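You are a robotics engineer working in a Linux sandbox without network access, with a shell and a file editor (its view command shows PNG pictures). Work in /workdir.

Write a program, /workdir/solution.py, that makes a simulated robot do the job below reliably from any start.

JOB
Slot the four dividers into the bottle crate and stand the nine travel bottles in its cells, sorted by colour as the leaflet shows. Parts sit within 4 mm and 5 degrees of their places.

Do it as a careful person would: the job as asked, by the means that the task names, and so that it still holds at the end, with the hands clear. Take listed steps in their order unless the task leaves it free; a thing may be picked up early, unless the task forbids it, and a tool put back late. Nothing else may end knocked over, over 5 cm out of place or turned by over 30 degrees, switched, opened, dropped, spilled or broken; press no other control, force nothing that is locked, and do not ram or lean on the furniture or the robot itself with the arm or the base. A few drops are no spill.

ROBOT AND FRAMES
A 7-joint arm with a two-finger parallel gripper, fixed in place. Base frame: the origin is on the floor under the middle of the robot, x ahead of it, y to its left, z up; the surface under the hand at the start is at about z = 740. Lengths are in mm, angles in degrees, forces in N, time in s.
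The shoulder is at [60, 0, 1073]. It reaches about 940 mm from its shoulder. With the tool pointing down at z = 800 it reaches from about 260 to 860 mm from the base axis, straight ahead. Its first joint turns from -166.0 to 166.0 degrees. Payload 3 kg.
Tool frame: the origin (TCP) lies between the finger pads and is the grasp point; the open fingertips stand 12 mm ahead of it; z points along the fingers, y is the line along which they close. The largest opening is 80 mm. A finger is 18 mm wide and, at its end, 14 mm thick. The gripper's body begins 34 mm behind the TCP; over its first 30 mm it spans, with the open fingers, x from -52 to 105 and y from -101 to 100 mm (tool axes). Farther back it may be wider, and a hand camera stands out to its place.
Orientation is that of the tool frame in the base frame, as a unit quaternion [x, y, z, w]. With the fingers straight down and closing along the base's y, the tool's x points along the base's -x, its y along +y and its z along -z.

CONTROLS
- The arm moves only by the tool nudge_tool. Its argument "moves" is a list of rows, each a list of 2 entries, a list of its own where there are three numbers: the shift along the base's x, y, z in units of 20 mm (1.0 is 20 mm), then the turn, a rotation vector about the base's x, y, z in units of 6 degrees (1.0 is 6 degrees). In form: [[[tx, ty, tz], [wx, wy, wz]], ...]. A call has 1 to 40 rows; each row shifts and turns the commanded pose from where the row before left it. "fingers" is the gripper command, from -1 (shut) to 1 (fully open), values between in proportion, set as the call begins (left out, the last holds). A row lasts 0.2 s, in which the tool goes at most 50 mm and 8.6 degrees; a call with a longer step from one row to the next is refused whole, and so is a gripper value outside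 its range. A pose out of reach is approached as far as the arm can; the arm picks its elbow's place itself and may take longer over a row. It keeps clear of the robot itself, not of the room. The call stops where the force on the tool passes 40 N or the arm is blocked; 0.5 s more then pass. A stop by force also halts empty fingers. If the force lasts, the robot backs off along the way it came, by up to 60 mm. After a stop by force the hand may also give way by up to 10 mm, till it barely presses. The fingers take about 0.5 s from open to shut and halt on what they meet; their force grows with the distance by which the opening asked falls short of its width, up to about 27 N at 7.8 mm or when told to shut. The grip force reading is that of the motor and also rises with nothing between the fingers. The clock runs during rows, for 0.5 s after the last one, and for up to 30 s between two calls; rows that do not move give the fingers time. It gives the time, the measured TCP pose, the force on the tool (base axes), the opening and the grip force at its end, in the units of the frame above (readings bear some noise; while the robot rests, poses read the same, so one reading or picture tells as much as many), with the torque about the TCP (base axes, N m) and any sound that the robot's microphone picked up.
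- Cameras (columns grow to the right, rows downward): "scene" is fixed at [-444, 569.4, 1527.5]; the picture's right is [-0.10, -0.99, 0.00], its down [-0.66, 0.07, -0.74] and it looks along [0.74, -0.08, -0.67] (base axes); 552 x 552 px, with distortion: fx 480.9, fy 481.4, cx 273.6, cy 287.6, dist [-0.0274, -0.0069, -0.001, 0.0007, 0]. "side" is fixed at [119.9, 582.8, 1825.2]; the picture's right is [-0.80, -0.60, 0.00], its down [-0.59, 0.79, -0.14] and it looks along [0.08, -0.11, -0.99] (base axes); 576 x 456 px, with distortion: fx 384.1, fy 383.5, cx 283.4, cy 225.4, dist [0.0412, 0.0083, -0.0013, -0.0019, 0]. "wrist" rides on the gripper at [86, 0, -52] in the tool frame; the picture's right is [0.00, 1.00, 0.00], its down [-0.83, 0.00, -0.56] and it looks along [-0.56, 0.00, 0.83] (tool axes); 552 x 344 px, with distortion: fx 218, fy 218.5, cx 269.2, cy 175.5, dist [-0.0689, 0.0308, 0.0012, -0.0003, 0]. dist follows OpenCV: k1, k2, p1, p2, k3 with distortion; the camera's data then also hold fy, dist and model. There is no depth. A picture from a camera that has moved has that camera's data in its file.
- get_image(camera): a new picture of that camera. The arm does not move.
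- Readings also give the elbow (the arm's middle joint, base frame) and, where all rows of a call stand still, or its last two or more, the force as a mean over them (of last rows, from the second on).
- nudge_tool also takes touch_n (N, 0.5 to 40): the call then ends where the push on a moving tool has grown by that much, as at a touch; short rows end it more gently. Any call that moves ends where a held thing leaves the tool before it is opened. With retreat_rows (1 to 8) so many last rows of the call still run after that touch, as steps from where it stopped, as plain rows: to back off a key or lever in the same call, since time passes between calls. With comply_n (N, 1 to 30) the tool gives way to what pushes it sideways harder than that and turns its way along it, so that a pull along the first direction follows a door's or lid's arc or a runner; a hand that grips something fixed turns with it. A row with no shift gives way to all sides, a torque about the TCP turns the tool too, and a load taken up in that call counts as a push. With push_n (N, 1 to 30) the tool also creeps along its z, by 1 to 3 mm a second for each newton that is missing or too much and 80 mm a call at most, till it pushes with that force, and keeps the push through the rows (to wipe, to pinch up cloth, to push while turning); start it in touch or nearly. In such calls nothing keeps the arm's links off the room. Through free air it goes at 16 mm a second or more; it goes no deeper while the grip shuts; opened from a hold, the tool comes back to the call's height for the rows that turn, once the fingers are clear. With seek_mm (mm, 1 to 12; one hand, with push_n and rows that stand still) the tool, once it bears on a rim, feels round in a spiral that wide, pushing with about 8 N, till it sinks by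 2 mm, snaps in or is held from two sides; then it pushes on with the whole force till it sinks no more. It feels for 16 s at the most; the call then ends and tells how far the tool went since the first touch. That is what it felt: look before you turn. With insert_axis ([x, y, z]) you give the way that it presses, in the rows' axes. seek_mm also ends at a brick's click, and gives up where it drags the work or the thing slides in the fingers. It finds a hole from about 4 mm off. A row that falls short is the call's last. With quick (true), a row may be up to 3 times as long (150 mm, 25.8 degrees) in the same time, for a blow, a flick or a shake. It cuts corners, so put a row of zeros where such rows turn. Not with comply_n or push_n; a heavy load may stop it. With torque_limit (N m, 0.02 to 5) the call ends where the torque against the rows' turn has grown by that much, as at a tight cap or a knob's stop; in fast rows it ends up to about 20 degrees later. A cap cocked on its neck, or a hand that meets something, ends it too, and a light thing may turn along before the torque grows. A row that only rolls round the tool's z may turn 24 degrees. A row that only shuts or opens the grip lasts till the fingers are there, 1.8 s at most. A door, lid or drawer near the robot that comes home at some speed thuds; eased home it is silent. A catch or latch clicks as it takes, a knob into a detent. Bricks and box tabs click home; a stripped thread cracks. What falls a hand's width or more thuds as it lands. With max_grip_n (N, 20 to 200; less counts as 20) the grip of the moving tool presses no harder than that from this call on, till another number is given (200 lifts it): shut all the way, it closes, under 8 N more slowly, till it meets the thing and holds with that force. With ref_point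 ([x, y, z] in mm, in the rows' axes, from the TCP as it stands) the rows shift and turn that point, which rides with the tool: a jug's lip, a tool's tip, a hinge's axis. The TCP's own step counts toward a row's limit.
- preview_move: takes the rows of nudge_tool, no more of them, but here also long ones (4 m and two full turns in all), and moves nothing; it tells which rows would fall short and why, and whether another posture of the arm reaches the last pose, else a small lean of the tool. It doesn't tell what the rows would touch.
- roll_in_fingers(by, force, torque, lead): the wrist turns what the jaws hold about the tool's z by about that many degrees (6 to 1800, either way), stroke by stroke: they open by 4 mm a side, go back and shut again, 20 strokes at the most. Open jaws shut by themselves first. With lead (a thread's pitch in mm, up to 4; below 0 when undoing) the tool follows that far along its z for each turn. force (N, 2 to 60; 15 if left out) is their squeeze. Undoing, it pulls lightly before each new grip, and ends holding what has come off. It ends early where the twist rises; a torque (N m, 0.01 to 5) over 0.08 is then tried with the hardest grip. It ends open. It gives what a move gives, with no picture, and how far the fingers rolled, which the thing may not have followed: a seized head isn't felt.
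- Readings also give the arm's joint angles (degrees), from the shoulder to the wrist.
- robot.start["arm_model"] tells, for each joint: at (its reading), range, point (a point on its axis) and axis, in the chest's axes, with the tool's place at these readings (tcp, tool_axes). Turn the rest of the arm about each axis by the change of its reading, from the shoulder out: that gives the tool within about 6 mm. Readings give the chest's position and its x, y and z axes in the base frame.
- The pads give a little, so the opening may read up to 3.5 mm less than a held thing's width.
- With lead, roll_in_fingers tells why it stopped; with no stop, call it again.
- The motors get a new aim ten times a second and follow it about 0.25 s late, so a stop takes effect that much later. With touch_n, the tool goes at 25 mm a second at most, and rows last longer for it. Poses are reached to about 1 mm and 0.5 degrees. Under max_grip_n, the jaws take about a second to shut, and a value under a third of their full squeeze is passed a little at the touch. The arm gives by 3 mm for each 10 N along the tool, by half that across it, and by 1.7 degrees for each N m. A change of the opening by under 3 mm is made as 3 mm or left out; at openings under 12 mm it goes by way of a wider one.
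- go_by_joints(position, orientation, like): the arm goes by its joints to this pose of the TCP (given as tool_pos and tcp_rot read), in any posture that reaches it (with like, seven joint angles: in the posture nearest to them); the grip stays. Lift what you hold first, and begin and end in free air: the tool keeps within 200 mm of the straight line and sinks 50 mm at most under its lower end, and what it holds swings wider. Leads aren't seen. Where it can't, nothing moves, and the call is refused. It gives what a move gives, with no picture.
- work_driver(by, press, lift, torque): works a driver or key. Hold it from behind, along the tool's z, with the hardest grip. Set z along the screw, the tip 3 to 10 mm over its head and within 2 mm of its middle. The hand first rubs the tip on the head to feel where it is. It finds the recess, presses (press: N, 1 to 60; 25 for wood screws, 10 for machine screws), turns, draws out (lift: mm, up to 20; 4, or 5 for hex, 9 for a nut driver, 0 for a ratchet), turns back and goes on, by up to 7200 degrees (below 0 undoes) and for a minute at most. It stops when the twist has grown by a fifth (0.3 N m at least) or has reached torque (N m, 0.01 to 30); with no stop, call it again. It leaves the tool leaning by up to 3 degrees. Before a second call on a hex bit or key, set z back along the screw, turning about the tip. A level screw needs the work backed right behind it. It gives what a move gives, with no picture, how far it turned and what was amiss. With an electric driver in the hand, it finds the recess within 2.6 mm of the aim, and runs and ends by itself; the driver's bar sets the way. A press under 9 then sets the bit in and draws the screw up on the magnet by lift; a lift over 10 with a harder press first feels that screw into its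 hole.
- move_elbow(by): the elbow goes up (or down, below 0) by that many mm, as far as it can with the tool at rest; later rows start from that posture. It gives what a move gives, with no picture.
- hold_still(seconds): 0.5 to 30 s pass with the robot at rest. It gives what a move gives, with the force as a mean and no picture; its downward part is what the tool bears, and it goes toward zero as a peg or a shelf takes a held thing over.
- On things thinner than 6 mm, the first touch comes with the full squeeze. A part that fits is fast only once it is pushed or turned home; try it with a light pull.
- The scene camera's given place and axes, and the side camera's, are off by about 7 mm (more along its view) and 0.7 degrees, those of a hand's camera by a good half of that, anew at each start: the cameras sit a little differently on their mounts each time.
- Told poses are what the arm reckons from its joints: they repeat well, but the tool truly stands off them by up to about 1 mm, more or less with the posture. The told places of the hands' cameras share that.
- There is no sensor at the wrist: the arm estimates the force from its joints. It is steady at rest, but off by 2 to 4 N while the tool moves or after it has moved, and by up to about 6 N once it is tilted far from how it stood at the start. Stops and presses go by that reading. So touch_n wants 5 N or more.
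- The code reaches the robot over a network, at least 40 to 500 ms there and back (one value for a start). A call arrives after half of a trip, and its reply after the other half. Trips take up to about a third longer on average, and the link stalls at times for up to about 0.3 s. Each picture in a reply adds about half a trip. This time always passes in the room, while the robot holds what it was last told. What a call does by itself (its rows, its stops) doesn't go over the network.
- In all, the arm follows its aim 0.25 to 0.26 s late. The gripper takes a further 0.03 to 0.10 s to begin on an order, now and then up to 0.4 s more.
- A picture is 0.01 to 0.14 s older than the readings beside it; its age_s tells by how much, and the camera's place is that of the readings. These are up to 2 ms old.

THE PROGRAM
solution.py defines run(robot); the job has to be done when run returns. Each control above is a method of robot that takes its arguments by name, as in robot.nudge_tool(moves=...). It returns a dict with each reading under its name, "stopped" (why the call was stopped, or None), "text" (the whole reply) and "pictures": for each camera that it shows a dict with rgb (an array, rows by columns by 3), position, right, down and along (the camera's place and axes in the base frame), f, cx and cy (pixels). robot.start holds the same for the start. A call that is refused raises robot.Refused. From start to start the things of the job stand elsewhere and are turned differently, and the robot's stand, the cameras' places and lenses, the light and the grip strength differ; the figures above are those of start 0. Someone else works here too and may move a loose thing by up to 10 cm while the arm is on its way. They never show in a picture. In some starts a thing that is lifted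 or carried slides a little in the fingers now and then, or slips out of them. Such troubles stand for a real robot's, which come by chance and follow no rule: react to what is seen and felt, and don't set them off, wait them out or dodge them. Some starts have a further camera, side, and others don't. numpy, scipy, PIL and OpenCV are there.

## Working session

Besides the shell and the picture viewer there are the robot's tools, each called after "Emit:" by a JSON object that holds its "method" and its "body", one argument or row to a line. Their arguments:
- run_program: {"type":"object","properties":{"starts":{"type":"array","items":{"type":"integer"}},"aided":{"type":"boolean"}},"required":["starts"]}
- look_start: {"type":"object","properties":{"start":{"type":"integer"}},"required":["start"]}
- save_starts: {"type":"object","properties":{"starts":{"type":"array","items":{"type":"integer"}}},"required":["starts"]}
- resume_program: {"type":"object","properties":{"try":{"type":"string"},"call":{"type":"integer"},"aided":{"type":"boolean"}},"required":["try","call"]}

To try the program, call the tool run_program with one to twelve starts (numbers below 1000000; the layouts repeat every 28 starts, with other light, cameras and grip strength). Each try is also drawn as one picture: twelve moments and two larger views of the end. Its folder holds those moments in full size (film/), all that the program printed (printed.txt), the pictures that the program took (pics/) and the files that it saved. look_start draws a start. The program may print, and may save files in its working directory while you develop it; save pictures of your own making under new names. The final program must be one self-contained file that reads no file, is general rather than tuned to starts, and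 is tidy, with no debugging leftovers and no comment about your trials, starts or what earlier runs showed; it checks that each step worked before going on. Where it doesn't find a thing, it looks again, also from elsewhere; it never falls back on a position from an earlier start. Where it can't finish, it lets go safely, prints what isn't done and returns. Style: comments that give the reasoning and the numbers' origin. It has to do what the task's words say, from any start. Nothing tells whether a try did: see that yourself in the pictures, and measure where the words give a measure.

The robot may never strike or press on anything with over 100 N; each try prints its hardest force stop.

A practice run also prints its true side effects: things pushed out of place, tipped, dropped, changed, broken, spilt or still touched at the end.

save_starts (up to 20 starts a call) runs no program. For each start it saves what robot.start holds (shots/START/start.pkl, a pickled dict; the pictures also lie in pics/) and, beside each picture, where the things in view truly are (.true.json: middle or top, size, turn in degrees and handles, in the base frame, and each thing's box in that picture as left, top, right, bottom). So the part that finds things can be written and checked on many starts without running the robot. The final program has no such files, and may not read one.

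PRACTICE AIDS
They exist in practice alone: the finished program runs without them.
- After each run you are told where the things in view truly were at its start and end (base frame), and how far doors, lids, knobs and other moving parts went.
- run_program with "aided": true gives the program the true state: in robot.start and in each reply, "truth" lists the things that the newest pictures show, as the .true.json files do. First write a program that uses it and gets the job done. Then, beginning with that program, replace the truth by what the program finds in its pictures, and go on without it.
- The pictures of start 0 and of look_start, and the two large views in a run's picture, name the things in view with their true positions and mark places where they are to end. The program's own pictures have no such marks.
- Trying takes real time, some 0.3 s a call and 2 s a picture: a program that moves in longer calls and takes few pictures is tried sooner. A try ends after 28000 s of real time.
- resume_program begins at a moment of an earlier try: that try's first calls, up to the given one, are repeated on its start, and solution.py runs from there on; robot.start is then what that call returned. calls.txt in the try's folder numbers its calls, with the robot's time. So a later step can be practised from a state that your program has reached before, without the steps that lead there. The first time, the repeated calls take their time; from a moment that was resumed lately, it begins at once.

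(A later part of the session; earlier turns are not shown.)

```bash
cd /workdir; cat src/40_find.py src/50_arm.py
```

```text
# ---------------------------------------------------------------------------- finding things

def poll(views, points, names, screens=()):
    """For each colour class, the share of the views that show it where each point appears.

    A view has no say on a point that one of the `screens` hides from it. Points that few
    views see come out low in all classes.
    """
    total, count = np.zeros((len(names), len(points)), np.float32), np.zeros(len(points), np.float32)
    for view in views:
        classes, visible = view.read(points, names)
        for screen in screens:
            visible[visible] = ~screen.hides(view.eye, points[visible], -0.5)
        total += classes * visible
        count += visible
    return dict(zip(names, total / np.maximum(count + 0.3, 1.3)))


class Plan:
    """A map of the table top and what is above it, on a square grid."""

    def __init__(self, low, high, cell):
        self.low, self.cell = np.asarray(low, float), cell
        self.xs, self.ys = (np.arange(a, b, cell) for a, b in zip(low, high))

    def poll(self, views, heights, names, screens=()):
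        """Shares of colour classes, indexed by x, y and, for several heights, height."""
        shape = (len(self.xs), len(self.ys)) + np.shape(heights)
        shares = poll(views, lattice(self.xs, self.ys, np.atleast_1d(heights)), names, screens)
        return {name: share.reshape(shape) for name, share in shares.items()}

    def match(self, layers, reach, yaws, count=1, apart=50.0):
        """The best places for a pattern, as (score, x, y, yaw).

        Each layer is a map and a function of the pattern's own x and y that tells where that
        map counts; the score is the sum of the maps' means over those regions.
        """
        span = np.arange(-int(reach / self.cell), int(reach / self.cell) + 1) * self.cell
        dx, dy = np.meshgrid(span, span, indexing="ij")
        scores = []
        for yaw in np.radians(yaws):
            x, y = dx * np.cos(yaw) + dy * np.sin(yaw), dy * np.cos(yaw) - dx * np.sin(yaw)
            kernels = [region(x, y).astype(np.float32) for _, region in layers]
            scores.append(sum(cv2.filter2D(layer, -1, kernel / kernel.sum(), borderType=cv2.BORDER_CONSTANT)
                              for (layer, _), kernel in zip(layers, kernels)))
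        best, which = np.max(scores, axis=0), np.argmax(scores, axis=0)
        places = []
        for _ in range(count):
            i, j = np.unravel_index(best.argmax(), best.shape)
            places.append((best[i, j], self.xs[i], self.ys[j], yaws[which[i, j]]))
            best[np.hypot(self.xs[:, None] - self.xs[i], self.ys - self.ys[j]) < apart] = -np.inf
        return places


def band(half_x, half_y, inner, outer):
    """The region between two distances from a rectangle's outline, counted outward."""
    def region(x, y):
        distance = np.maximum(np.abs(x) - half_x, np.abs(y) - half_y)
        return (distance > inner) & (distance <= outer)
    return region


def find_table(views):
    plan = Plan((-1000, -1000), (1001, 1001), 20.0)
    green = ndimage.binary_opening(plan.poll(views, NOMINAL_TABLE, ["table"])["table"] > 0.5, np.ones((3, 3)))
    return Table(lattice(plan.xs, plan.ys)[green.ravel()]) if green.any() else None


def find_crate(views, plan, table):
    """The crate: a wooden rim with no wood round it. Its labelled side is not told yet."""
    wood = plan.poll(views, table + Crate.HEIGHT, ["wood"])["wood"]
    size = Crate.HALF_X, Crate.HALF_Y
    (score, x, y, yaw), = plan.match([(wood, band(*size, -12, 0)), (-wood, band(*size, 6, 26))],
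                                     160, np.arange(0, 180, 4))
    return Crate(upright(x, y, table, yaw)) if score > 0.2 else None


def face_label(crate, views, others):
    """Turn the crate's frame to its label; tells whether the label could be seen.

    The label has a bar for each column in the colour of its bottles, as the leaflet sorts them.
    """
    bars = lattice([-1, 0, 1], np.arange(-18, 19, 6), np.arange(26, 44, 2))
    points = np.c_[bars[:, 0] * Crate.PITCH_X + bars[:, 1], np.full(len(bars), -Crate.HALF_Y), bars[:, 2]]
    scores = []
    for frame in (crate.frame, crate.frame @ turn(Z, 180)):
        facing = [view for view in views if unit(apply(inverse(frame), view.eye) + Crate.HALF_Y * Y)[1] < -0.15]
        shares = poll(facing, apply(frame, points), COLOURS[:2], others)
        scores.append(shares["pink"][bars[:, 0] == -1].mean() + shares["teal"][bars[:, 0] == 0].mean())
    if scores[1] > scores[0]:
        crate.frame = crate.frame @ turn(Z, 180)
    return max(scores) > 0.05 + 2 * min(scores)


def find_boards(views, plan, table):
    shares = plan.poll(views, table + Board.HEIGHT, ["board", "table"])
    contrast = shares["board"] - shares["table"]
    size = Board.HALF, Board.HALF
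    places = plan.match([(contrast, band(*size, -40, 0)), (-contrast, band(*size, 0, 20))],
                        215, np.arange(0, 90, 3), count=2, apart=2 * Board.HALF)
    return [Board(upright(x, y, table, yaw)) for score, x, y, yaw in places if score > 0.6]


def find_leaflet(views, plan, table):
    """The leaflet: the foot of a pale sheet, with bare table before it and at its two ends."""
    shares = plan.poll(views, table, ["neutral", "table"])
    contrast = shares["neutral"] - shares["table"]
    half = Leaflet.HALF
    layers = [(contrast, lambda x, y: (np.abs(x) < half) & (y > 0) & (y < 25)),
              (-contrast, lambda x, y: (np.abs(x) < half) & (y < 0) & (y > -25)),
              (contrast / 2, lambda x, y: (np.abs(np.abs(x) - half + 15) < 15) & (y > 0) & (y < 25)),
              (-contrast / 2, lambda x, y: (np.abs(np.abs(x) - half - 15) < 15) & (y > 0) & (y < 25))]
    (score, x, y, yaw), = plan.match(layers, half + 35, np.arange(0, 360, 3))
    return Leaflet(upright(x, y, table, yaw)) if score > 1.2 else None


def divider_quality(divider, views, others):
    """How well the views show grey all along the divider's upper part and none past its ends."""
    xs = np.r_[-divider.half - 12, np.linspace(8 - divider.half, divider.half - 8, 12), divider.half + 12]
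    points = lattice(xs, [0], (-3, -12, -24))
    screens = [other for other in others if other is not divider]
    grey = poll(views, apply(divider.frame, points), ["neutral"], screens)["neutral"].reshape(len(xs), -1).mean(1)
    return grey[1:-1].reshape(6, 2).mean(1).min() - 0.7 * grey[[0, -1]].max()


def find_dividers(views, plan, table, wanted, others):
    """Dividers that stand in their racks: thin grey lines at the height of their upper edges."""
    top = table + Board.HEIGHT + Divider.HEIGHT
    grey = plan.poll(views, top - 4, ["neutral"], others)["neutral"]
    candidates = []
    for kind in DIVIDERS:
        half = Divider.LENGTHS[kind] / 2
        layers = [(grey, band(half, 0, -9, plan.cell * 0.6)),
                  (-0.6 * grey, band(half, 0, 7, 16)),
                  (-0.4 * grey, lambda x, y: (np.abs(np.abs(x) - half - 17) < 13) & (np.abs(y) < 3))]
        for _, x, y, yaw in plan.match(layers, half + 32, np.arange(0, 180, 2), wanted[kind] and 6, apart=30):
            divider = Divider(upright(x, y, top, yaw), kind)
            share = fit(divider, views, others, IN_RACK, (6, 4, 3, 2))
            candidates.append((share * divider_quality(divider, views, others), divider))
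    found = []
    for quality, divider in sorted(candidates, key=lambda entry: -entry[0]):
        middle = apply(divider.frame, lattice((-30, 0, 30), [0], [-20]))
        needed = sum(other.kind == divider.kind for other in found) < wanted[divider.kind]
        if quality > 0.12 and needed and all(other.distance(middle).min() > 10 for other in found + others):
            found.append(divider)
    return found


# Points just inside a bottle's body and cap, at which a guess of its pose is tested.
BODY_POINTS = np.vstack([oblong(0.75, z, 8) for z in np.linspace(-60, 36, 6)])
CAP_POINTS = np.vstack([oblong(0.75, z, 8) for z in (50, 62)])

# How much each colour class speaks for a body or a cap being where it is seen. Ground speaks
# against it, but less so where a bottle can look like it: teal at a glancing angle like the
# table, and the orange bottles' white label like a board.
EVIDENCE = {"pink": {"pink": 1.2, "table": -1.5, "board": -1.5, "wood": -0.7},
            "teal": {"teal": 2.0, "table": -0.5, "board": -1.5, "wood": -0.7},
            "orange": {"orange": 1.5, "tan": 1.5, "wood": -0.5, "table": -1.5, "board": -0.7},
            "cap": {"neutral": 1.0, "table": -1.0, "board": -1.0, "wood": -1.0, "pink": -0.5, "teal": -0.5}}


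def evidence(shares, name):
    return sum(weight * shares[seen] for seen, weight in EVIDENCE[name].items())


def bottle_evidence(bottle, views, others):
    """What speaks for a body of each colour, and for a cap, where the bottle is thought to be."""
    screens = [other for other in others if other is not bottle]
    trunk = bottle.at(bottle.frame @ shift(z=Bottle.SHOULDER - Bottle.HALF))   # it may hide its own cap
    body = poll(views, apply(bottle.frame, BODY_POINTS), CLASSES, screens)
    cap = poll(views, apply(bottle.frame, CAP_POINTS), CLASSES, screens + [trunk])
    return {name: evidence(cap if name == "cap" else body, name).mean() for name in EVIDENCE}


def bottle_quality(bottle, share, views, others):
    """From 0 to 1, given the share of its edges that fit.

    A cap takes on some colour from what is near it, so it only has to be no ground.
    """
    seen = bottle_evidence(bottle, views, others)
    return share * np.sqrt(ramp(seen[bottle.colour], 0, 0.6)) * ramp(seen["cap"], -0.5, 0.1)


def is_borne(bottle, table, others):
    """Whether a bottle reaches down to the table or a board, or else lies on the crate."""
    skin = bottle.skin
    bearers = [other for other in others if isinstance(other, (Crate, Divider))]
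    return (-6 < skin[:, 2].min() - table.height < Board.HEIGHT + 8
            or any(-6 < bearer.distance(skin).min() < 6 for bearer in bearers))


def best_bottle(views, guesses, colour, table, others, freedom=NEARBY):
    """Fit a bottle from the guessed poses in turn; gives the best one's quality and that bottle."""
    best = (0.0, None)
    for frame in guesses:
        bottle = Bottle(frame, colour)
        share = fit(bottle, views, others, freedom, (6, 4, 3, 2, 2))
        middle = apply(bottle.frame, lattice([0], [0], (-40, -20, 0, 20, 40)))
        if is_borne(bottle, table, others) and all(other.distance(middle).min() > 3 for other in others):
            best = max(best, (bottle_quality(bottle, share, views, others), bottle), key=lambda entry: entry[0])
        if best[0] > 0.8:
            break
    return best


def find_standing_bottles(views, table, wanted, others):
    """Bottles that stand on the table, on a board or in the crate, found by their white caps."""
    plan, middle = Plan(table.low, table.high, 4.0), table.height + Board.HEIGHT / 2 + Bottle.HALF
    caps = evidence(plan.poll(views, middle + Bottle.HALF - 10, CLASSES, others), "cap")
    layers = [(caps, band(21, 11, -30, 0)), (-0.5 * caps, band(26, 15, 6, 22))]
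    found = []
    for score, x, y, yaw in plan.match(layers, 60, np.arange(0, 180, 15), count=18, apart=30):
        guess = Bottle(upright(x, y, middle, yaw), None)
        seen = bottle_evidence(guess, views, others + found)
        colour = max(COLOURS, key=seen.get)
        if score > 0.5 and seen[colour] > 0 and sum(other.colour == colour for other in found) < wanted[colour]:
            guesses = [guess.frame @ turn(Z, angle) for angle in (0, 60, 120)]
            quality, bottle = best_bottle(views, guesses, colour, table, others + found, UPRIGHT)
            if quality > 0.3:
                found.append(bottle)
    return found


def fallen_attitudes():
    """The ways a bottle can lean or lie, on a side or on an edge, with its foot at height 0."""
    frames = [turn(Z, yaw) @ turn(Y, tilt) @ turn(Z, roll)
              for yaw in range(0, 360, 12) for tilt in (25, 45, 65, 90) for roll in (0, 90)]
    return [shift(z=-apply(frame, Bottle.SKIN)[:, 2].min()) @ frame for frame in frames]


def guess_fallen_bottle(views, spot, colour, others):
    """The likeliest poses, a few, of a bottle that rests on a level near the spot and lies over it."""
    cell = 5.0
    plan, heights = Plan(spot[:2] - 125, spot[:2] + 126, cell), spot[2] + np.arange(0, 155, cell)
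    shares = plan.poll(views, heights, CLASSES, others)
    volumes = evidence(shares, colour), evidence(shares, "cap")
    points = lattice(plan.xs, plan.ys, heights)
    for thing in others:
        taken = thing.distance(points).reshape(volumes[0].shape) < 0
        volumes[0][taken] = volumes[1][taken] = -1
    places = spot + lattice(np.arange(-50, 51, cell), np.arange(-50, 51, cell), (0, 2 * cell))
    guesses = []
    for attitude in fallen_attitudes():
        score = 0
        for volume, probes, weight in zip(volumes, (BODY_POINTS, CAP_POINTS), (0.7, 0.3)):
            cells = ((places[:, None] + apply(attitude, probes) - points[0]) / cell).round().astype(int)
            score = score + weight * volume[tuple(np.moveaxis(cells, -1, 0))].mean(1)
        guesses.append((score.max(), shift(*places[score.argmax()]) @ attitude))
    guesses.sort(key=lambda guess: -guess[0])
    chosen = []
    for score, frame in guesses:
        unlike = all(frame[:3, 2] @ other[:3, 2] < 0.9 or abs(frame[:3, 0] @ other[:3, 0]) < 0.7 for other in chosen)
        if score > max(0.15, guesses[0][0] - 0.2) and unlike and len(chosen) < 4:
            chosen.append(frame)
    return chosen


def find_fallen_bottles(views, table, colour, count, others):
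    """Bottles that lie or lean. Places where all views agree on their colour are tried, the clearest first."""
    plan = Plan(table.low - 20, table.high + 20, 10.0)
    columns, heights = lattice(plan.xs, plan.ys), table.height + np.arange(15, 125, 15)
    heat = np.clip(evidence(plan.poll(views, heights, CLASSES, others), colour), 0, None)
    heat = ndimage.gaussian_filter(heat, (1.2, 1.2, 0.7)).reshape(len(columns), -1)
    heat[table.inset(columns) < -30] = 0
    found = []
    for _ in range(count + 3):
        if heat.max() < 0.08 or len(found) == count:
            break
        column, level = np.unravel_index(heat.argmax(), heat.shape)
        high = heights[level] > table.height + Divider.HEIGHT    # then it may lie on top of the dividers
        floors = table.height + np.array([0, Crate.FLOOR + Divider.HEIGHT - 5][:1 + high])
        around = others + found
        guesses = [guess for floor in floors
                   for guess in guess_fallen_bottle(views, np.r_[columns[column], floor], colour, around)]
        quality, bottle = best_bottle(views, guesses, colour, table, around)
        if bottle:      # poses moved by a cap's length, or turned end for end, are easily mixed up
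            guesses = [bottle.frame @ turn(X, flip) @ shift(z=along) for flip in (0, 180) for along in (0, -20, -10, 20)]
            quality, bottle = best_bottle(views, guesses, colour, table, around)
        tried = columns[[column]]
        if quality > 0.4:
            found.append(bottle)
            tried = apply(bottle.frame, BODY_POINTS)[:, :2]
        heat[np.linalg.norm(columns[:, None] - tried, axis=-1).min(1) < 30] = 0
    return found


# ---------------------------------------------------------------------------- the arm

class Kinematics:
    """The arm's joints as the robot describes them, to plan for reach and for room round the links."""

    WRIST_BACK = 207.0      # from the TCP back along the tool to the level of the wrist's joints
    LINK_RADIUS = 65.0
    SLACK = 5.0
    STRETCHED = 38.0        # the elbow is straight at 27 degrees, where the arm loses control of its reach

    def __init__(self, start):
        model = start["arm_model"]
        chest = pose(start["chest position"], np.transpose(start["chest axes"]))
        self.rest = np.array(model["at"])
        self.points = apply(chest, model["point"])
        self.axes = unit(np.array(model["axis"]) @ chest[:3, :3].T)
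        self.tool = chest @ pose(model["tcp"], np.transpose(model["tool_axes"]))
        self.shoulder = self.points[0]
        self.low, self.high = (np.array(model["range"]) + [10, -10]).T
        self.low[3], self.high[3] = self.STRETCHED, self.high[3] + 3

    def chain(self, joints):
        """The tool's pose, and each joint's point and axis."""
        turns = np.tile(np.eye(4), (len(joints), 1, 1))
        turns[:, :3, :3] = Rotation.from_rotvec(self.axes * (joints - self.rest)[:, None], degrees=True).as_matrix()
        turns[:, :3, 3] = self.points - np.einsum("nij,nj->ni", turns[:, :3, :3], self.points)
        frames = np.array(list(itertools.accumulate(turns, np.matmul)))
        points = np.einsum("nij,nj->ni", frames[:, :3, :3], self.points) + frames[:, :3, 3]
        return frames[-1] @ self.tool, points, np.einsum("nij,nj->ni", frames[:, :3, :3], self.axes)

    def solve(self, target, joints=None, slack=0.0):
        """Joint angles for a tool pose with the elbow up, near the given ones; None if out of reach.

        The joints stay well off their limits, or by `slack` degrees less.
        """
        back = target[:3, 3] - self.WRIST_BACK * target[:3, 2] - self.shoulder
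        if np.linalg.norm(back) > 820:   # upper arm, forearm and wrist in one line
            return None
        if joints is None:
            azimuth = heading(back)
            middle = (self.low[6] + self.high[6]) / 2
            joints = np.array([azimuth, 20, 0, 100, 0, 60, middle + wrap(azimuth + 90 - heading(target[:3, 1]) - middle)])
        scale = np.array([1, 1, 1, 4, 4, 4])
        upright_elbow = np.diag([0, 0, 0.01, 0, 0, 0, 0])
        for _ in range(25):
            tool, points, axes = self.chain(joints)
            error = scale * step_between(tool, target)
            if np.linalg.norm(error) < 0.3:
                return joints
            rates = scale * np.c_[np.radians(np.cross(axes, tool[:3, 3] - points)), axes]
            step = np.linalg.solve(rates @ rates.T + 0.1 * np.eye(7) + upright_elbow, rates @ error - upright_elbow @ joints)
            joints = np.clip(joints + step / max(1, np.abs(step).max() / 25), self.low - slack, self.high + slack)
        return None

    def arc(self, start, end):
        """The tool's poses as the joints turn evenly from one set of angles to another."""
        return [self.chain(joints)[0] for joints in np.linspace(start, end, int(np.abs(end - start).max() / 8) + 2)]

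    def links(self, joints):
        """Centres of balls that hold the forearm and the wrist."""
        _, points, axes = self.chain(joints)
        return np.vstack([np.linspace(points[3], points[4], 6), points[5] + np.outer((-50, 50), axes[5])])

    def strain(self, point):
        """How far a point lies off the ring round the shoulder in which the tool can be turned every way."""
        return max(0.0, abs(np.linalg.norm((point - self.shoulder)[:2]) - 550) - 170)

    def drawn_in(self, frame, height, radius):
        """The pose raised to a height, its wrist no farther from the shoulder than `radius`."""
        out = (frame[:3, 3] - self.WRIST_BACK * frame[:3, 2] - self.shoulder)[:2]
        wanted = np.clip(np.linalg.norm(out), 300, radius)
        return shift(*(wanted * unit(out) - out), height - frame[2, 3]) @ frame


class Arm:
    """Moves the tool and keeps the last readings."""

    ROW_SHIFT, ROW_TURN, ROWS = 45.0, 8.0, 40    # within a call's limits
    TOUCH = 8.0                                  # twice the error of the force reading

    def __init__(self, robot):
        self.robot, self.model = robot, Kinematics(robot.start)
        self.holding = False
        self.take(robot.start)
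        self.aim = self.tool     # rows count from the commanded pose, which no reply tells

    def take(self, reply):
        self.tool = pose(reply["tool_pos"], Rotation.from_quat(reply["tcp_rot"]).as_matrix())
        self.joints = np.array(reply["joint angles"])
        self.opening, self.force = reply["finger_gap"], np.array(reply["wrist_force"])
        self.stopped = reply["stopped"]

    def finish(self, reply, target):
        """Tells whether the tool has got to the target."""
        self.take(reply)
        distance, angle = gap_between(self.tool, target)
        arrived = not self.stopped and distance < 4 and angle < 2
        self.aim = target if arrived else self.tool
        if self.holding and self.opening < 1:
            self.holding = False
            raise Trouble("the part slipped out of the fingers")
        return arrived

    def attempt(self, *targets, pace=1.0, **options):
        """Go in straight lines through the targets; tells whether the tool got there."""
        rows, last = [], self.aim
        for target in targets:
            step = step_between(last, target)
            count = int(max(np.linalg.norm(step[:3]) / self.ROW_SHIFT, np.linalg.norm(step[3:]) / self.ROW_TURN) / pace) + 1
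            rows += [[(step[:3] / count / 20).tolist(), (step[3:] / count / 6).tolist()]] * count
            last = target
        for first in range(0, len(rows), self.ROWS):
            reply = self.robot.nudge_tool(moves=rows[first:first + self.ROWS], **options)
            if reply["stopped"]:
                break
        return self.finish(reply, last)

    def move(self, *targets, **options):
        if not self.attempt(*targets, **options):
            raise Trouble(self.stopped or "the arm fell short")

    def feel(self, *targets):
        """Go slowly and stop at a touch; tells whether the tool got there."""
        return self.attempt(*targets, touch_n=self.TOUCH)

    def settle(self, target):
        """Come to a pose always from the same side, so that the joints' friction leaves the same error."""
        sideways = unit(np.cross(Z, target[:3, 3]))
        self.move(stepped(target, np.r_[3 * sideways + 8 * Z, -1.5 * Z]), target, pace=0.2)

    def travel(self, target):
        """Swing round to a pose in free air. Going by joints keeps the elbow up and the wrist unwound."""
        goal = self.model.solve(target, slack=self.model.SLACK)
        if goal is None:
            raise Trouble("a pose is out of reach")
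        legs = int(abs(goal[0] - self.joints[0] + goal[2] - self.joints[2]) / 50) + 1   # a long arc is refused
        for joints in np.linspace(self.joints, goal, legs + 1)[1:]:
            frame = target if np.allclose(joints, goal) else self.model.chain(joints)[0]
            quaternion = Rotation.from_matrix(frame[:3, :3]).as_quat()
            try:
                reply = self.robot.go_by_joints(position=frame[:3, 3].tolist(), orientation=quaternion.tolist(),
                                                like=joints.tolist())
            except self.robot.Refused:
                self.move(*self.model.arc(self.joints, joints)[1:-1], frame)
                continue
            if not self.finish(reply, frame):
                raise Trouble(self.stopped or "the arm fell short")

    def set_fingers(self, opening):
        self.holding = False
        self.attempt(self.aim, self.aim, self.aim, fingers=float(np.clip(opening / 40 - 1, -1, 1)))

    def grip(self):
        self.set_fingers(0)
        self.holding = self.opening > 1
```

```bash
cd /workdir; cat src/60_plan.py
```

```text
# ---------------------------------------------------------------------------- planning a move

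CARRY = 320.0        # the TCP's height over the table on the way: a held bottle then clears standing ones by 50 mm
FAR = 760.0          # how far from the shoulder the wrist can be at that height
BACK_OFF = 60.0      # the fingers come and go along their own axis for this far
STEEPEST = 52.0      # a tool that leans more brings the arm's wrist down to the table
RELEASE = 6.0        # by this much the fingers open wider than a part to let it go
DEPTH = 22.0         # a part reaches this far past the TCP: 12 mm short of the housing, and safe if it slides

# The tool's pose in a part's frame as the fingers close (`frame`) and once they hold it (`held`).
Grip = namedtuple("Grip", "cost frame held width")
# The pose in which a part is let go, `drop` mm over where it comes to rest; `place` if that is one of PLACES.
Goal = namedtuple("Goal", "cost frame drop place", defaults=(1.5, None))
Move = namedtuple("Move", "cost part grip opening goal")


@functools.lru_cache(maxsize=None)
def divider_grips(kind):
    """Grips on the upper edge, best where the camera just sees the near end, 79 mm from the TCP.

    The others serve where a divider stands at the end of the arm's reach: off its middle, with
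    the tool leaning along it or even a little across it.
    """
    divider, grips = Divider(np.eye(4), kind), []
    for side, along, lean, depth in itertools.product((0, 180), (0, 25, -25, 45, -45, 65, -65), (0, 10, -10, 20, -20), (DEPTH, 10)):
        x = max(0.0, divider.half - 79) + along
        spot = turn(Z, side) @ shift(x=-x, z=-depth)
        held = spot @ turn(Y, 180 + lean)
        if abs(x) < divider.half - 15 and Hand(held, 20).distance(divider.skin).min() > 5:
            cost = abs(along) / 15 + abs(lean) / 5 + (DEPTH - depth) / 4
            grips += [Grip(cost + abs(skew), spot @ turn(X, skew) @ turn(Y, 180 + lean), held, Divider.THICKNESS)
                      for skew in (0, 3, -3, 6, -6, 9, -9, 12, -12)]
    return grips


@functools.lru_cache(maxsize=None)
def bottle_grips():
    """Grips across either side, from over the cap to square on, in which the housing clears the bottle.

    No finger fits between two bottles in the crate, but one does in the gap that four of them leave at
    their corners. So there are grips across the corners too, which friction keeps from turning.
    """
    bottle, grips = Bottle(np.eye(4), None), []
    leans = (0, 15, -15, 30, -30, 45, -45, 60, -60, 75, -75, 90, -90, 110, -110, 130, -130)
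    square = lattice((0, 90, 180, 270), leans, (12, DEPTH, 32, 45, 66, 95), (0, 5))
    diagonal = lattice(np.add.outer((90, 270), both(33.5)).ravel(), (0, 8, -8, 16, -16), (12, DEPTH), [0])
    for roll, lean, depth, back in np.vstack([square, diagonal]):
        frame = shift(z=Bottle.HALF - depth) @ turn(Z, roll) @ turn(Y, 180 + lean) @ shift(z=-back)
        width = np.ptp(bottle.parts[0].corners @ frame[:3, 1])
        # The pads should lie well on the bottle, best on its flat sides, and its weight should not twist it in them.
        lever = abs(np.sin(np.radians(lean)) * (Bottle.HALF - depth))
        cost = (depth < DEPTH) + back / 8 + lever / 50 + (roll % 180 > 0) / 4 + 1.5 * (roll % 90 > 0)
        if Hand(frame, width + 8).distance(bottle.skin).min() > 3:
            grips.append(Grip(cost, frame, frame, width))
    return grips


def grips_for(part):
    """All grips on a part. A fallen bottle may also be taken askew: it turns square in the closing fingers."""
    if isinstance(part, Divider):
        return divider_grips(part.kind)
    if part.stands:
        return bottle_grips()
    return [grip._replace(cost=grip.cost + abs(twist) / 12, frame=turn(Z, twist) @ grip.frame)
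            for twist in (0, 12, -12, 24, -24) for grip in bottle_grips() if np.abs(grip.frame[:2, 1]).max() > 0.99]


def presses_for(part):
    """Grips of no width: the shut fingers press on top of a part, to drag it."""
    skin, presses = part.skin, []
    for along, yaw, lean in lattice((0, 30, -30), range(0, 360, 30), (0, 20, -20)):
        spot = apply(part.frame, (0, 0, along))[:2]
        top = skin[np.linalg.norm(skin[:, :2] - spot, axis=1) < 16, 2].max()
        frame = inverse(part.frame) @ pointing_down((*spot, top), yaw, lean) @ shift(z=-15)
        presses.append(Grip(abs(along) / 30, frame, frame, 0.0))
    return presses


def tool_lean(frame):
    return 180 - tilt_of(frame)


def poses_along(path):
    """Poses close together on straight lines through the given ones."""
    yield path[0]
    for start, end in zip(path, path[1:]):
        distance, angle = gap_between(start, end)
        count = int(max(distance / 20, angle / 10)) + 1
        yield from (stepped(start, step_between(start, end) * (index + 1) / count) for index in range(count))


class Room:
    """What the hand, the arm and a held part have to keep clear of.

    A plan leaves margins that a `tight` room gives away when it is checked after a closer look.
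    """

    AMPLE = 25.0

    def __init__(self, model, table, things, tight=False):
        self.model, self.table, self.things = model, table, things
        self.margin, self.slack = (0.5, model.SLACK) if tight else (2.5, 0.0)
        self.skins = [thing.skin for thing in things]
        self.boxes = np.array([(skin.min(0) - self.AMPLE, skin.max(0) + self.AMPLE) for skin in self.skins])
        self.is_ground = np.array([isinstance(thing, Board) for thing in things] + [True])

    def gaps(self, body):
        """The body's distance from each thing, up to AMPLE, and last from the table."""
        points = body.skin
        low, high = points.min(0), points.max(0)
        gaps = np.r_[np.full(len(self.things), self.AMPLE), low[2] - self.table.height]
        for index in np.flatnonzero(np.all((self.boxes[:, 0] < high) & (self.boxes[:, 1] > low), axis=1)):
            skin, (start, end) = self.skins[index], self.boxes[index]
            own = points[np.all((points > start) & (points < end), axis=1)]
            other = skin[np.all((skin > low - self.AMPLE) & (skin < high + self.AMPLE), axis=1)]
            gaps[index] = min(self.things[index].distance(own).min(initial=self.AMPLE),
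                              body.distance(other).min(initial=self.AMPLE))
        return gaps

    def clears(self, body, path, least):
        """Whether the body keeps the given distances all along a path."""
        return all(np.all(self.gaps(body.at(frame)) >= least) for frame in poses_along(path))

    def over(self, frame):
        return self.model.drawn_in(frame, self.table.height + CARRY, FAR)

    def beside(self, frame):
        """A pose at carrying height from which the camera sees the sides of what the fingers point at."""
        poses = (self.over(frame @ shift(y=side)) for side in (80, -80))
        return next((aside for aside in poses if self.reaches([aside])), self.over(frame))

    def empty_way(self, tool):
        """The way out from a grip with open fingers; the way in is the same."""
        clear = tool @ shift(z=-BACK_OFF)
        return [tool, clear, self.over(clear)]

    def laden_way(self, tool):
        """The way up with a part, straight up for more than a divider's height; the way down is the same."""
        return [tool, shift(z=90) @ tool, self.over(tool)]

    def reaches(self, way):
        """Whether the arm can come down the way with room for its links."""
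        joints = None
        for frame in reversed(way):
            joints = self.model.solve(frame, joints, self.slack)
            if joints is None:
                return False
            balls = self.model.links(joints)
            gaps = [thing.distance(balls).min() for thing in self.things] + [balls[:, 2].min() - self.table.height]
            if min(gaps) < self.model.LINK_RADIUS - self.slack:
                return False
        return True

    def admits(self, part, tool, opening, extra=0.0):
        """Whether the part can be taken from its pose, or left in it, by the tool in that pose."""
        least = np.where(self.is_ground, min(2.0, self.margin), self.margin + extra)
        hand = Hand(tool, opening)
        empty, laden = self.empty_way(tool), self.laden_way(tool)
        if np.any(self.gaps(hand) < least) or not (self.reaches(empty) and self.reaches(laden)):
            return False
        # A part may touch things where it rests; it only must not come closer to them.
        carried = [frame @ inverse(tool) @ part.frame for frame in laden]
        return (self.clears(hand, empty, least) and self.clears(hand, laden, least)
                and self.clears(part, carried, np.minimum(least, self.gaps(part) - 1.5)))

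    def can_leave(self, part, grip, goal):
        """Whether a part that is held in this way can be left at the goal."""
        tool, there = goal.frame @ grip.held, part.at(goal.frame)
        if grip.width:
            free = isinstance(part, Divider) or self.gaps(there).min() > -2     # the shapes lack grooves and slots
        else:
            free = self.clears(Hand(tool, 0), [part.frame @ grip.frame, tool], self.margin)
        return free and tool_lean(tool) < STEEPEST + self.slack and self.admits(there, tool, grip.width + RELEASE)

    def allows(self, move):
        return (self.admits(move.part, move.part.frame @ move.grip.frame, move.opening)
                and self.can_leave(move.part, move.grip, move.goal))

    def shortcut(self, part, grip, start, end):
        """A low way with a held part between two tool poses, so that it would not fall far; None if there is none."""
        for height in (45, 90):
            ends = [self.model.solve(shift(z=height) @ tool, slack=self.slack) for tool in (start, end)]
            if all(joints is not None for joints in ends):
                way = self.model.arc(*ends)
                if (self.clears(Hand(start, grip.width), way, 12) and self.reaches(way)
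                        and self.clears(part, [frame @ inverse(grip.held) for frame in way], 12)):
                    return way
        return None

    def free_spots(self, near, count=12):
        """Spots on the bare table with room round them, in easy reach and near a point, as (cost, x, y, azimuth)."""
        spots = lattice(*(np.arange(low, high, 20.0) for low, high in zip(self.table.low, self.table.high)))
        room = self.table.inset(spots)
        for thing, skin in zip(self.things, self.skins):
            outline = cv2.convexHull(skin[:, :2].astype(np.float32))
            extra = 20 * isinstance(thing, Board)    # a board is no hindrance to the hand
            gap = np.array([-cv2.pointPolygonTest(outline, tuple(spot), True) for spot in spots])
            room = np.minimum(room, np.where(gap > 35, gap + extra, gap))
        out = spots - self.model.shoulder[:2]
        costs = np.abs(np.linalg.norm(out, axis=1) - 550) / 120 + np.linalg.norm(spots - near[:2], axis=1) / 200
        costs = np.where(room > 45, costs - np.minimum(room, 120) / 30, np.inf)
        chosen = []
        while len(chosen) < count and np.isfinite(costs.min()):
            best = costs.argmin()
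            chosen.append((costs[best], *spots[best], heading(out[best])))
            costs[np.linalg.norm(spots - spots[best], axis=1) < 55] = np.inf
        return chosen

    def standing_goals(self, spots):
        height = self.table.height + Bottle.HALF + 1.5
        return [Goal(cost, upright(x, y, height, azimuth + yaw))
                for cost, x, y, azimuth in spots for yaw in range(0, 360, 45)]

    def lying_goals(self, spots):
        """Poses on a side or an edge, best with the cap toward the robot, where a leaning tool can take it."""
        goals = []
        for (cost, x, y, azimuth), yaw, roll in itertools.product(spots, range(-120, 121, 30), range(0, 360, 90)):
            height = self.table.height + (Bottle.THICKNESS if roll % 180 else Bottle.WIDTH) / 2 + 1.5
            frame = upright(x, y, height, azimuth + yaw) @ turn(Y, -90) @ turn(Z, roll)
            ends = apply(frame, lattice([0], [0], both(Bottle.HALF)))
            if self.table.inset(ends).min() > 25 and self.gaps(Bottle(frame, None))[:-1].min() > 6:
                goals.append(Goal(cost + abs(yaw) / 90, frame))
        return goals

    def dragging_goals(self, part):
        """Poses to which a part can slide in a straight line, best where the housing then has room all round."""
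        goals, least = [], np.minimum(self.margin, self.gaps(part) - 1.5)
        inset = min(10, self.table.inset(part.skin).min() - 2)
        high = np.vstack([skin for skin, low in zip(self.skins, self.is_ground) if not low])
        for distance, direction in lattice((50, 90, 140, 200, 270), range(0, 360, 10)):
            moved = part.at(shift(*(distance * turn(Z, direction)[:3, 0])) @ part.frame)
            if self.table.inset(moved.skin).min() > inset and self.clears(part, [part.frame, moved.frame], least):
                room = np.linalg.norm((high - moved.position)[:, :2], axis=1).min()
                goals.append(Goal(distance / 100 - min(room, 120) / 20, moved.frame, 0.0))
        return goals

    def opening_for(self, part, grip):
        """How wide the fingers can come down round the part, with what cost. Wide is better, and so is room beside them."""
        tool = part.frame @ grip.frame
        if not grip.width:
            return (0 if self.admits(part, tool, 0) else np.inf), 0.0
        span = 2 * np.abs(apply(inverse(tool), part.skin)[:, 1]).max() if isinstance(part, Bottle) else grip.width
        for cost, (spare, extra) in enumerate(((18, 4.5), (9, 0))):
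            if self.admits(part, tool, span + spare, extra):
                return cost, span + spare
        return np.inf, None

    def plan(self, part, grips, goals, then=None, effort=3000):
        """The best move of the part to one of the goals; None if so many checks find none.

        `then`, if given, tells for a goal whether the job can go on from there.
        """
        grips = [grip for grip in grips if tool_lean(part.frame @ grip.frame) < STEEPEST]
        if not grips or not goals:
            return None
        first = np.array([tool_lean(part.frame @ grip.frame) for grip in grips])
        last = np.degrees(np.arccos(np.clip(-np.array([grip.held[:3, 2] for grip in grips])
                                            @ np.array([goal.frame[2, :3] for goal in goals]).T, -1, 1)))
        costs = np.add.outer([grip.cost for grip in grips] + (first / 40) ** 2, [goal.cost for goal in goals])
        costs = np.where(last < STEEPEST, costs + (last / 40) ** 2, np.inf)
        openings = {}
        while effort > 0 and np.isfinite(costs.min()):
            i, j = np.unravel_index(costs.argmin(), costs.shape)
            if i not in openings:
                extra, openings[i] = self.opening_for(part, grips[i])
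                costs[i] += extra
            elif not self.can_leave(part, grips[i], goals[j]):
                costs[i, j], effort = np.inf, effort - 1
            elif then and not then(goals[j]):
                costs[:, j], effort = np.inf, effort - 100
            else:
                return Move(costs[i, j], part, grips[i], openings[i], goals[j])
        return None


class Planner:
    """Chooses the next move."""

    def __init__(self, model, world):
        self.model, self.world = model, world
        self.failures = []          # the part's position and the grip in each move that failed, to try another next
        self.parked = set()         # bottles that were stood on a free spot

    def room(self, *but, tight=False):
        return Room(self.model, self.world.table, self.world.things(*but), tight)

    def grips_on(self, part):
        failed = Counter(frame.tobytes() for position, frame in self.failures if np.linalg.norm(position - part.position) < 20)
        return [grip._replace(cost=grip.cost + 4 * failed[grip.frame.tobytes()]) for grip in grips_for(part)]

    def place_goals(self, place):
        """A part may go in either way round. Where the fingers cannot follow it all the way, it slides down the rest."""
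        frame = self.world.crate.place(*place)
        return [Goal(drop / 8, shift(z=drop) @ frame @ turn(Z, yaw), drop, place)
                for drop in (0.5, 4, 8, 12, 16, 22, 28, 34, 39) for yaw in (0, 180)]

    def plan_aside(self, bottle, ignored=()):
        """Stand a bottle on a free spot or, if the tool cannot lean that far for it, lay it down better."""
        room, grips = self.room(bottle, *ignored), self.grips_on(bottle)
        spots = (self.room() if bottle.stands else self.room(bottle)).free_spots(bottle.position)
        standing = room.standing_goals(spots)
        return room.plan(bottle, grips, standing) or room.plan(
            bottle, grips, room.lying_goals(spots),
            then=lambda goal: room.plan(bottle.at(goal.frame), bottle_grips(), standing, effort=200))

    def plan_drag(self, bottle):
        """Drag a fallen bottle that the hand cannot get round to where it can."""
        room = self.room(bottle)
        return room.plan(bottle, presses_for(bottle), room.dragging_goals(bottle),
                         then=lambda goal: self.plan_aside(bottle.at(goal.frame), [bottle]))

    def plan_toward(self, part, place, ignored=()):
        """A move that takes the part to the place or, for a bottle, is a step on the way there."""
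        move = None
        if place[0] == part.kind and part.stands:
            move = self.room(part, *ignored).plan(part, self.grips_on(part), self.place_goals(place))
        if not move and isinstance(part, Bottle) and part not in self.parked:
            move = self.plan_aside(part, ignored)
            return move and move._replace(cost=move.cost + 100)
        return move

    def plan_past(self, part, place, movable):
        """A move that takes away one of the movable bottles that are in the part's way."""
        movable = [bottle for bottle in movable if bottle is not part]
        move = movable and self.plan_toward(part, place, movable)
        for bottle in movable if move else ():
            if not self.room(part, *(other for other in movable if other is not bottle)).allows(move):
                aside = self.plan_aside(bottle)
                if aside:
                    return aside
        return None

    def choose(self, place):
        """The next move toward filling the place; None if there is none."""
        world = self.world
        loose = [part for part in world.loose if isinstance(part, Bottle)]
        placed = [part for part in world.placed.values() if isinstance(part, Bottle)]
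        # The housing reaches 101 mm to the sides: a fallen bottle nearer to the crate is best fetched before that fills.
        urgent = [bottle for bottle in loose if not bottle.stands and world.crate.distance(bottle.skin).min() < 110]
        wanted = [part for part in world.loose if part.kind == place[0]]
        for parts in (urgent, [part for part in wanted if part.stands], [part for part in wanted if not part.stands]):
            moves = list(filter(None, (self.plan_toward(part, place) for part in parts)))
            if moves:
                # Parts at the ends of the reach allow few grips, so they go first, while the crate has room for any.
                return min(moves, key=lambda move: move.cost - self.model.strain(move.part.position) / 40)
            for move in itertools.chain((self.plan_past(part, place, loose) for part in parts),
                                        (self.plan_drag(part) for part in parts if part in loose and not part.stands),
                                        (self.plan_past(part, place, loose + placed) for part in parts)):
                if move:
                    return move
        return None

    def goal_for_held(self, place):
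        """Where the held part can go, as it now lies in the fingers: the place, if any, or else a free spot."""
        part, room = self.world.held, self.room(tight=True)
        goals = self.place_goals(place) if place and place[0] == part.kind else []
        if isinstance(part, Bottle):
            spots = room.free_spots(part.position)
            goals += room.standing_goals(spots) + room.lying_goals(spots)
        return next((goal for goal in goals if room.can_leave(part, self.world.grip, goal)), None)
```

```bash
cd /workdir; cat src/70_world.py src/75_scout.py
```

```text
# ---------------------------------------------------------------------------- keeping track of things

class World:
    """Where everything is, as last seen."""

    def __init__(self):
        self.lens = Lens()
        self.table = self.crate = self.leaflet = None
        self.boards = []
        self.loose = []                 # parts that are neither in their places nor in the hand
        self.placed = {}                # parts by their entries in PLACES
        self.held = self.grip = None    # the part in the hand, and the grip on it as last seen
        self.doubts = Counter()         # how often a glance did not find a thing where it should be

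    def things(self, *but):
        everything = [self.crate, self.leaflet, *self.boards, *self.loose, *self.placed.values()]
        return [thing for thing in everything if thing and thing not in but]

    def screens(self, *but):
        """The things that can hide others."""
        return [thing for thing in self.things(*but) if not isinstance(thing, Board)]

    def undone(self):
        return [place for place in PLACES if place not in self.placed]

    def missing(self):
        """How many parts of each kind are not accounted for."""
        counts = Counter(kind for kind, _ in PLACES)
        counts.subtract(part.kind for part in [*self.loose, *self.placed.values(), self.held] if part)
        return counts

    def remove(self, part):
        self.loose = [other for other in self.loose if other is not part]
        self.placed = {place: other for place, other in self.placed.items() if other is not part}

    def in_crate(self, part):
        x, y, _ = np.abs(apply(inverse(self.crate.frame), part.position))
        return x < Crate.HALF_X and y < Crate.HALF_Y

    def sits_in(self, part, place):
        """Whether a part is down in that place. Grooves and cells then hold it as nearly as the job asks."""
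        off = inverse(self.crate.place(*place)) @ part.frame
        turned = abs(wrap(heading(off[:3, 0]), 180))
        return np.linalg.norm(off[:2, 3]) < 8 and abs(off[2, 3]) < 4 and tilt_of(off) < 7 and turned < 15

    def settle(self, part):
        """Note a loose part that sits in a place of its kind, or set one that stands on what it stands on.

        Either is known better than a fit can tell.
        """
        for place in self.undone():
            if place[0] == part.kind and self.sits_in(part, place):
                self.remove(part)
                self.placed[place], part.frame = part, self.crate.place(*place)
                return
        on_board = any(board.distance(np.r_[part.position[:2], board.position[2] + 1]) < 0 for board in self.boards)
        floor = self.table.height + (Crate.FLOOR if self.in_crate(part) else Board.HEIGHT * on_board)
        height = floor + (Divider.HEIGHT if isinstance(part, Divider) else Bottle.HALF)
        if tilt_of(part.frame) < (10 if isinstance(part, Divider) else 5) and abs(part.position[2] - height) < 5:
            part.frame = upright(*part.position[:2], height, heading(part.frame[:3, 0]))

    def put_crate(self, frame):
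        """What is in the crate goes with it."""
        self.crate.frame = frame
        for place, part in self.placed.items():
            part.frame = self.crate.place(*place)

    def follow_crate(self, views):
        """Refit the crate; tells whether it is seen about where it was."""
        crate = self.crate.at(self.crate.frame)
        if fit(crate, views, self.screens(self.crate), (10, 10, 0.01, 0.001, 0.001, 5)) < 0.5:
            return False
        self.put_crate(crate.frame)
        return True

    def find_fixtures(self, views):
        """The table, the crate, the boards and the leaflet; tells whether the first two were found."""
        self.table = self.table or find_table(views)
        if not self.table:
            return False
        low, high, height = self.table.low - 40, self.table.high + 40, self.table.height
        if not (self.crate and self.follow_crate(views)):
            crate = find_crate(views, Plan(low, high, 4.0), height)
            if not crate or fit(crate, views, (), SLIDING if self.crate else (30, 30, 5, 0.001, 0.001, 20)) < 0.25:
                return False
            if self.crate:
                facing = crate.frame[:3, 0] @ self.crate.frame[:3, 0] > 0
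                self.put_crate(crate.frame @ turn(Z, 0 if facing else 180))
                self.follow_crate(views)
            else:
                self.crate = crate
        self.boards = find_boards(views, Plan(low, high, 6.0), height) or self.boards
        self.leaflet = find_leaflet(views, Plan(low, high, 6.0), height) or self.leaflet
        for thing in self.boards + [self.leaflet] * bool(self.leaflet):
            fit(thing, views, [self.crate], SLIDING)
        return True

    def confirm(self, part, views):
        """Refit a part in several views; tells whether it is there."""
        screens = self.screens(part)
        if part.stands and self.in_crate(part):     # little more than its top is seen
            share = fit(part, views, screens, IN_PLACE, (6, 4, 3, 2))
            return share > 0.35 and (isinstance(part, Divider) or bottle_evidence(part, views, screens)["cap"] > 0.3)
        if isinstance(part, Divider):
            return fit(part, views, screens, IN_RACK, (6, 4, 3, 2)) * divider_quality(part, views, screens) > 0.12
        share = fit(part, views, screens, UPRIGHT if tilt_of(part.frame) < 3 else NEARBY, (6, 4, 3, 2))
        return is_borne(part, self.table, screens) and bottle_quality(part, share, views, screens) > 0.35

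    def review(self, views):
        """Strike off the placed parts that are not seen in their places. Bottles hide the dividers, but also prove them."""
        bottles = {place: part for place, part in self.placed.items() if isinstance(part, Bottle)}
        for place, part in list((bottles or self.placed).items()):
            if not (self.confirm(part, views) and self.sits_in(part, place)):
                self.remove(part)
            part.frame = self.crate.place(*place)

    def measure(self, place, views):
        """Where in its cell a placed bottle stands; as the crate is fitted in the same views, their errors cancel."""
        twin = self.placed[place].at(self.crate.place(*place))
        share = fit(twin, views, self.screens(self.placed[place]), IN_CELL, (6, 4, 3, 2))
        return twin.frame if share > 0.5 else self.crate.place(*place)

    def search_cells(self, views):
        """A bottle that has got into a cell shows little more than its cap; what is missing helps to tell its colour."""
        for place in self.undone():
            colours = [colour for colour in COLOURS if self.missing()[colour]]
            bottle = place[0] in COLOURS and colours and Bottle(self.crate.place(*place), None)
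            if bottle and all(part.distance(bottle.position) > 0 for part in self.loose):
                seen = bottle_evidence(bottle, views, self.screens())
                bottle = Bottle(bottle.frame, max(colours, key=seen.get))
                if seen["cap"] > 0.5 and self.confirm(bottle, views) and self.sits_in(bottle, place):
                    self.loose.append(bottle)

    def find_parts(self, views):
        """Drop the parts that are no longer where they were, and search for all that are missing."""
        for view in views:
            view.set_apart(self.crate)
        self.review(views)
        self.loose = [part for part in self.loose if self.confirm(part, views)]
        if any(self.missing()[kind] for kind in COLOURS):
            self.loose += find_standing_bottles(views, self.table, self.missing(), self.screens())
        if any(self.missing()[kind] for kind in DIVIDERS):
            plan = Plan(self.table.low - 40, self.table.high + 40, 3.0)
            self.loose += find_dividers(views, plan, self.table.height, self.missing(), self.screens())
        for colour in COLOURS:
            if self.missing()[colour]:
                self.loose += find_fallen_bottles(views, self.table, colour, self.missing()[colour], self.screens())
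        if self.placed:
            self.search_cells(views)
        for part in self.loose:
            self.settle(part)

    def doubt(self, thing, name):
        """A doubt that surveys have twice found groundless is not raised again."""
        self.doubts[thing] += 1
        if self.doubts[thing] <= 2:
            raise Trouble(f"{name} is no longer where it was")

    def watch(self, view):
        """Raise Trouble if the picture shows bare ground where a bottle or the crate should be."""
        view.set_apart(self.crate)
        for bottle in self.loose:
            if isinstance(bottle, Bottle):
                seen = bottle_evidence(bottle, [view], self.screens())
                if seen["cap"] < -0.1 and seen[bottle.colour] < 0.05 or seen[bottle.colour] < -0.3:
                    self.doubt(bottle, f"a {bottle.name}")
        rim = along_line(lattice(both(Crate.HALF_X - 5), both(Crate.HALF_Y - 5), [Crate.HEIGHT])[[0, 1, 3, 2, 0]], 10)[0]
        shares = poll([view], apply(self.crate.frame, rim), ["table", "wood"], self.screens(self.crate))
        if shares["table"].sum() > max(4, 0.4 * shares["wood"].sum()):
            self.doubt(self.crate, "the crate")


# ---------------------------------------------------------------------------- getting about and looking

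class Scout:
    """Takes the hand about at carrying height, and takes the pictures."""

    RINGS = ((350, 15), (520, 22), (680, 15))    # for a survey: the TCP's distance from the shoulder, and its lean
    SWEEP, WIDEST = 22.0, 100.0                  # degrees between its pictures, and from straight ahead at most

    def __init__(self, arm, world, planner):
        self.arm, self.world, self.planner = arm, world, planner
        self.way_out = []           # poses through which the hand gets back to carrying height
        self.azimuths = None
        self.calibrated = self.oriented = False

    def free_radius(self):
        """How far out the hand can swing round. Only the leaflet is high enough to be in a held part's way."""
        if not (self.world.held and self.world.leaflet):
            return FAR
        skin = self.world.leaflet.skin
        high = skin[skin[:, 2] > self.world.table.height + CARRY - 2 * Bottle.HALF - 30]
        return np.clip(np.linalg.norm(high[:, :2] - self.arm.model.shoulder[:2], axis=1).min() - 110, 350, FAR)

    def rise(self):
        """Get back to carrying height the way the hand came."""
        way, self.way_out = self.way_out, []
        height = (self.world.table.height if self.world.table else NOMINAL_TABLE) + CARRY
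        last = way[-1] if way else self.arm.aim
        way.append(self.arm.model.drawn_in(last, max(height, last[2, 3]), self.free_radius()))
        if max(gap_between(self.arm.aim, way[-1])) > 2 and not self.arm.attempt(*way):
            self.arm.move(way[-1])

    def go_over(self, frame):
        """Go to a pose at carrying height."""
        self.rise()
        gate = self.arm.model.drawn_in(frame, frame[2, 3], self.free_radius())
        self.arm.travel(gate)
        if gap_between(gate, frame)[0] > 1:
            self.arm.move(frame)

    def look(self, masked=True):
        """A picture; unless `masked`, the held part is not hidden from the fits."""
        picture, held = self.arm.robot.get_image(camera="wrist")["pictures"]["wrist"], self.world.held
        riders = [Hand(self.arm.tool, self.arm.opening, whole=False)]
        if held:
            held.frame = self.arm.tool @ inverse(self.world.grip.held)
            riders += [held.at(held.frame)] * masked
        return View(picture, self.world.lens, riders)

    def look_at_held(self):
        """Measure how the part lies in the fingers.

        Its height and tilt there are known better from the grip than a picture tells, so it is only
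        taken to have slid or swung where that fits clearly better.
        """
        view, part, tool = self.look(masked=False), self.world.held, self.arm.tool
        screens, best = self.world.screens(), part.at(part.frame)
        best_score = fit(best, [view], screens, GRIPPED[type(part)], (8, 5, 3, 2), about=tool)
        for slip in sorted(lattice((0, 8, -8, 16, -16), [0], (0, 8, 16, 24, -8), [0], (0, 8, -8), [0]), key=np.linalg.norm):
            if best_score > 0.82 - 0.005 * np.linalg.norm(slip):
                break
            guess = part.at(tool @ step_pose(slip) @ inverse(tool) @ part.frame)
            share = fit(guess, [view], screens, SLID[type(part)], (12, 8, 5, 3, 2), about=tool)
            score = share - 0.1 - 0.004 * sum(gap_between(part.frame, guess.frame))
            if score > best_score:
                best, best_score = guess, score
        if best_score < 0.3:
            raise Trouble(f"the {part.name} lies strangely in the fingers")
        part.frame = best.frame
        self.world.grip = self.world.grip._replace(held=inverse(part.frame) @ tool)
        view.riders.append(best)
        return view

    def ring_point(self, azimuth, radius, height):
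        out = radius * np.array([np.cos(np.radians(azimuth)), np.sin(np.radians(azimuth))])
        return np.r_[self.arm.model.shoulder[:2] + out, height]

    def look_from(self, azimuth, radius, lean, yaw=0.0):
        self.go_over(pointing_down(self.ring_point(azimuth, radius, NOMINAL_TABLE + CARRY + 10), azimuth + yaw, lean))
        return self.look()

    def sweep(self):
        """Pictures along the first ring, to either side for as long as the table goes on."""
        start = heading(self.arm.tool[:3, 3] - self.arm.model.shoulder)
        views = {start: self.look_from(start, *self.RINGS[0])}
        for step in (-self.SWEEP, self.SWEEP):
            azimuth = start
            while abs(azimuth + step) < self.WIDEST:
                wedge = lattice(azimuth + step * np.linspace(1, 2.2, 8), range(300, 900, 20), [NOMINAL_TABLE])
                if poll([views[azimuth]], np.array([self.ring_point(*at) for at in wedge]), ["table"])["table"].mean() < 0.06:
                    break
                azimuth += step
                views[azimuth] = self.look_from(azimuth, *self.RINGS[0])
        self.azimuths = sorted(views)
        return list(views.values())

    def look_round(self, yaw):
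        """Pictures of the whole table from rings round the robot; with a yaw, from between the usual places."""
        views = [] if self.azimuths else self.sweep()
        for radius, lean in self.RINGS[bool(views):]:
            radius = min(radius, self.free_radius())
            here = heading(self.arm.tool[:3, 3] - self.arm.model.shoulder)
            backward = abs(self.azimuths[0] - here) > abs(self.azimuths[-1] - here)
            for azimuth in self.azimuths[::-1 if backward else 1]:
                views.append(self.look_from(azimuth + yaw / 5, radius, lean, yaw))
        return views

    def look_at(self, point, yaw, lean, height):
        """A picture with the point a little above its middle, clear of the fingers; None if the hand cannot get there."""
        frame = pointing_down((0, 0, height), yaw, lean)
        eye, ray = apply(frame, (86, 0, -52)), frame[:3, :3] @ (-0.42, 0, 0.91)
        frame = shift(*(point - eye - ray * (point[2] - eye[2]) / ray[2])) @ frame
        room = self.planner.room()
        way = [frame, room.over(frame)]
        if not (room.reaches(way) and room.clears(Hand(frame, 80), way, 15)):
            return None
        self.go_over(way[-1])
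        self.way_out = way[1:]
        self.arm.move(frame)
        return self.look()

    def look_at_crate(self, angles, height):
        """Pictures of the crate, for pairs of the tool's yaw from the crate's side and its lean."""
        crate = self.world.crate
        outward = heading(crate.position - self.arm.model.shoulder)
        front = outward + wrap(heading(crate.frame[:3, 1]) - outward, 180)
        top = apply(crate.frame, (0, 0, Crate.HEIGHT))
        views = [self.look_at(top, front + yaw, lean, crate.position[2] + height) for yaw, lean in angles]
        return [view for view in views if view]

    def survey(self):
        """Find everything anew; what is not found is looked for from other places as well."""
        world, views = self.world, []
        if not world.held:
            self.rise()
            self.arm.set_fingers(80)
        for yaw in (0, -45, 45):
            views += self.look_round(yaw)
            if not world.find_fixtures(views):
                continue
            if not self.calibrated:
                close = self.look_at_crate(((-60, 0), (0, 25), (90, 0), (90, 25), (0, 0)), 210)
                self.calibrated = len(close) > 2 and calibrate(world.lens, world.crate, close, ()) > 0.6
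                world.table.height = world.crate.position[2]
                views += close
                world.find_fixtures(views)
            world.find_parts(views)
            self.oriented = self.oriented or face_label(world.crate, views, world.screens(world.crate))
            if self.calibrated and self.oriented and not +world.missing():
                return
        if not (world.crate and self.calibrated and self.oriented):
            raise Trouble("the crate or its label was not found")
```

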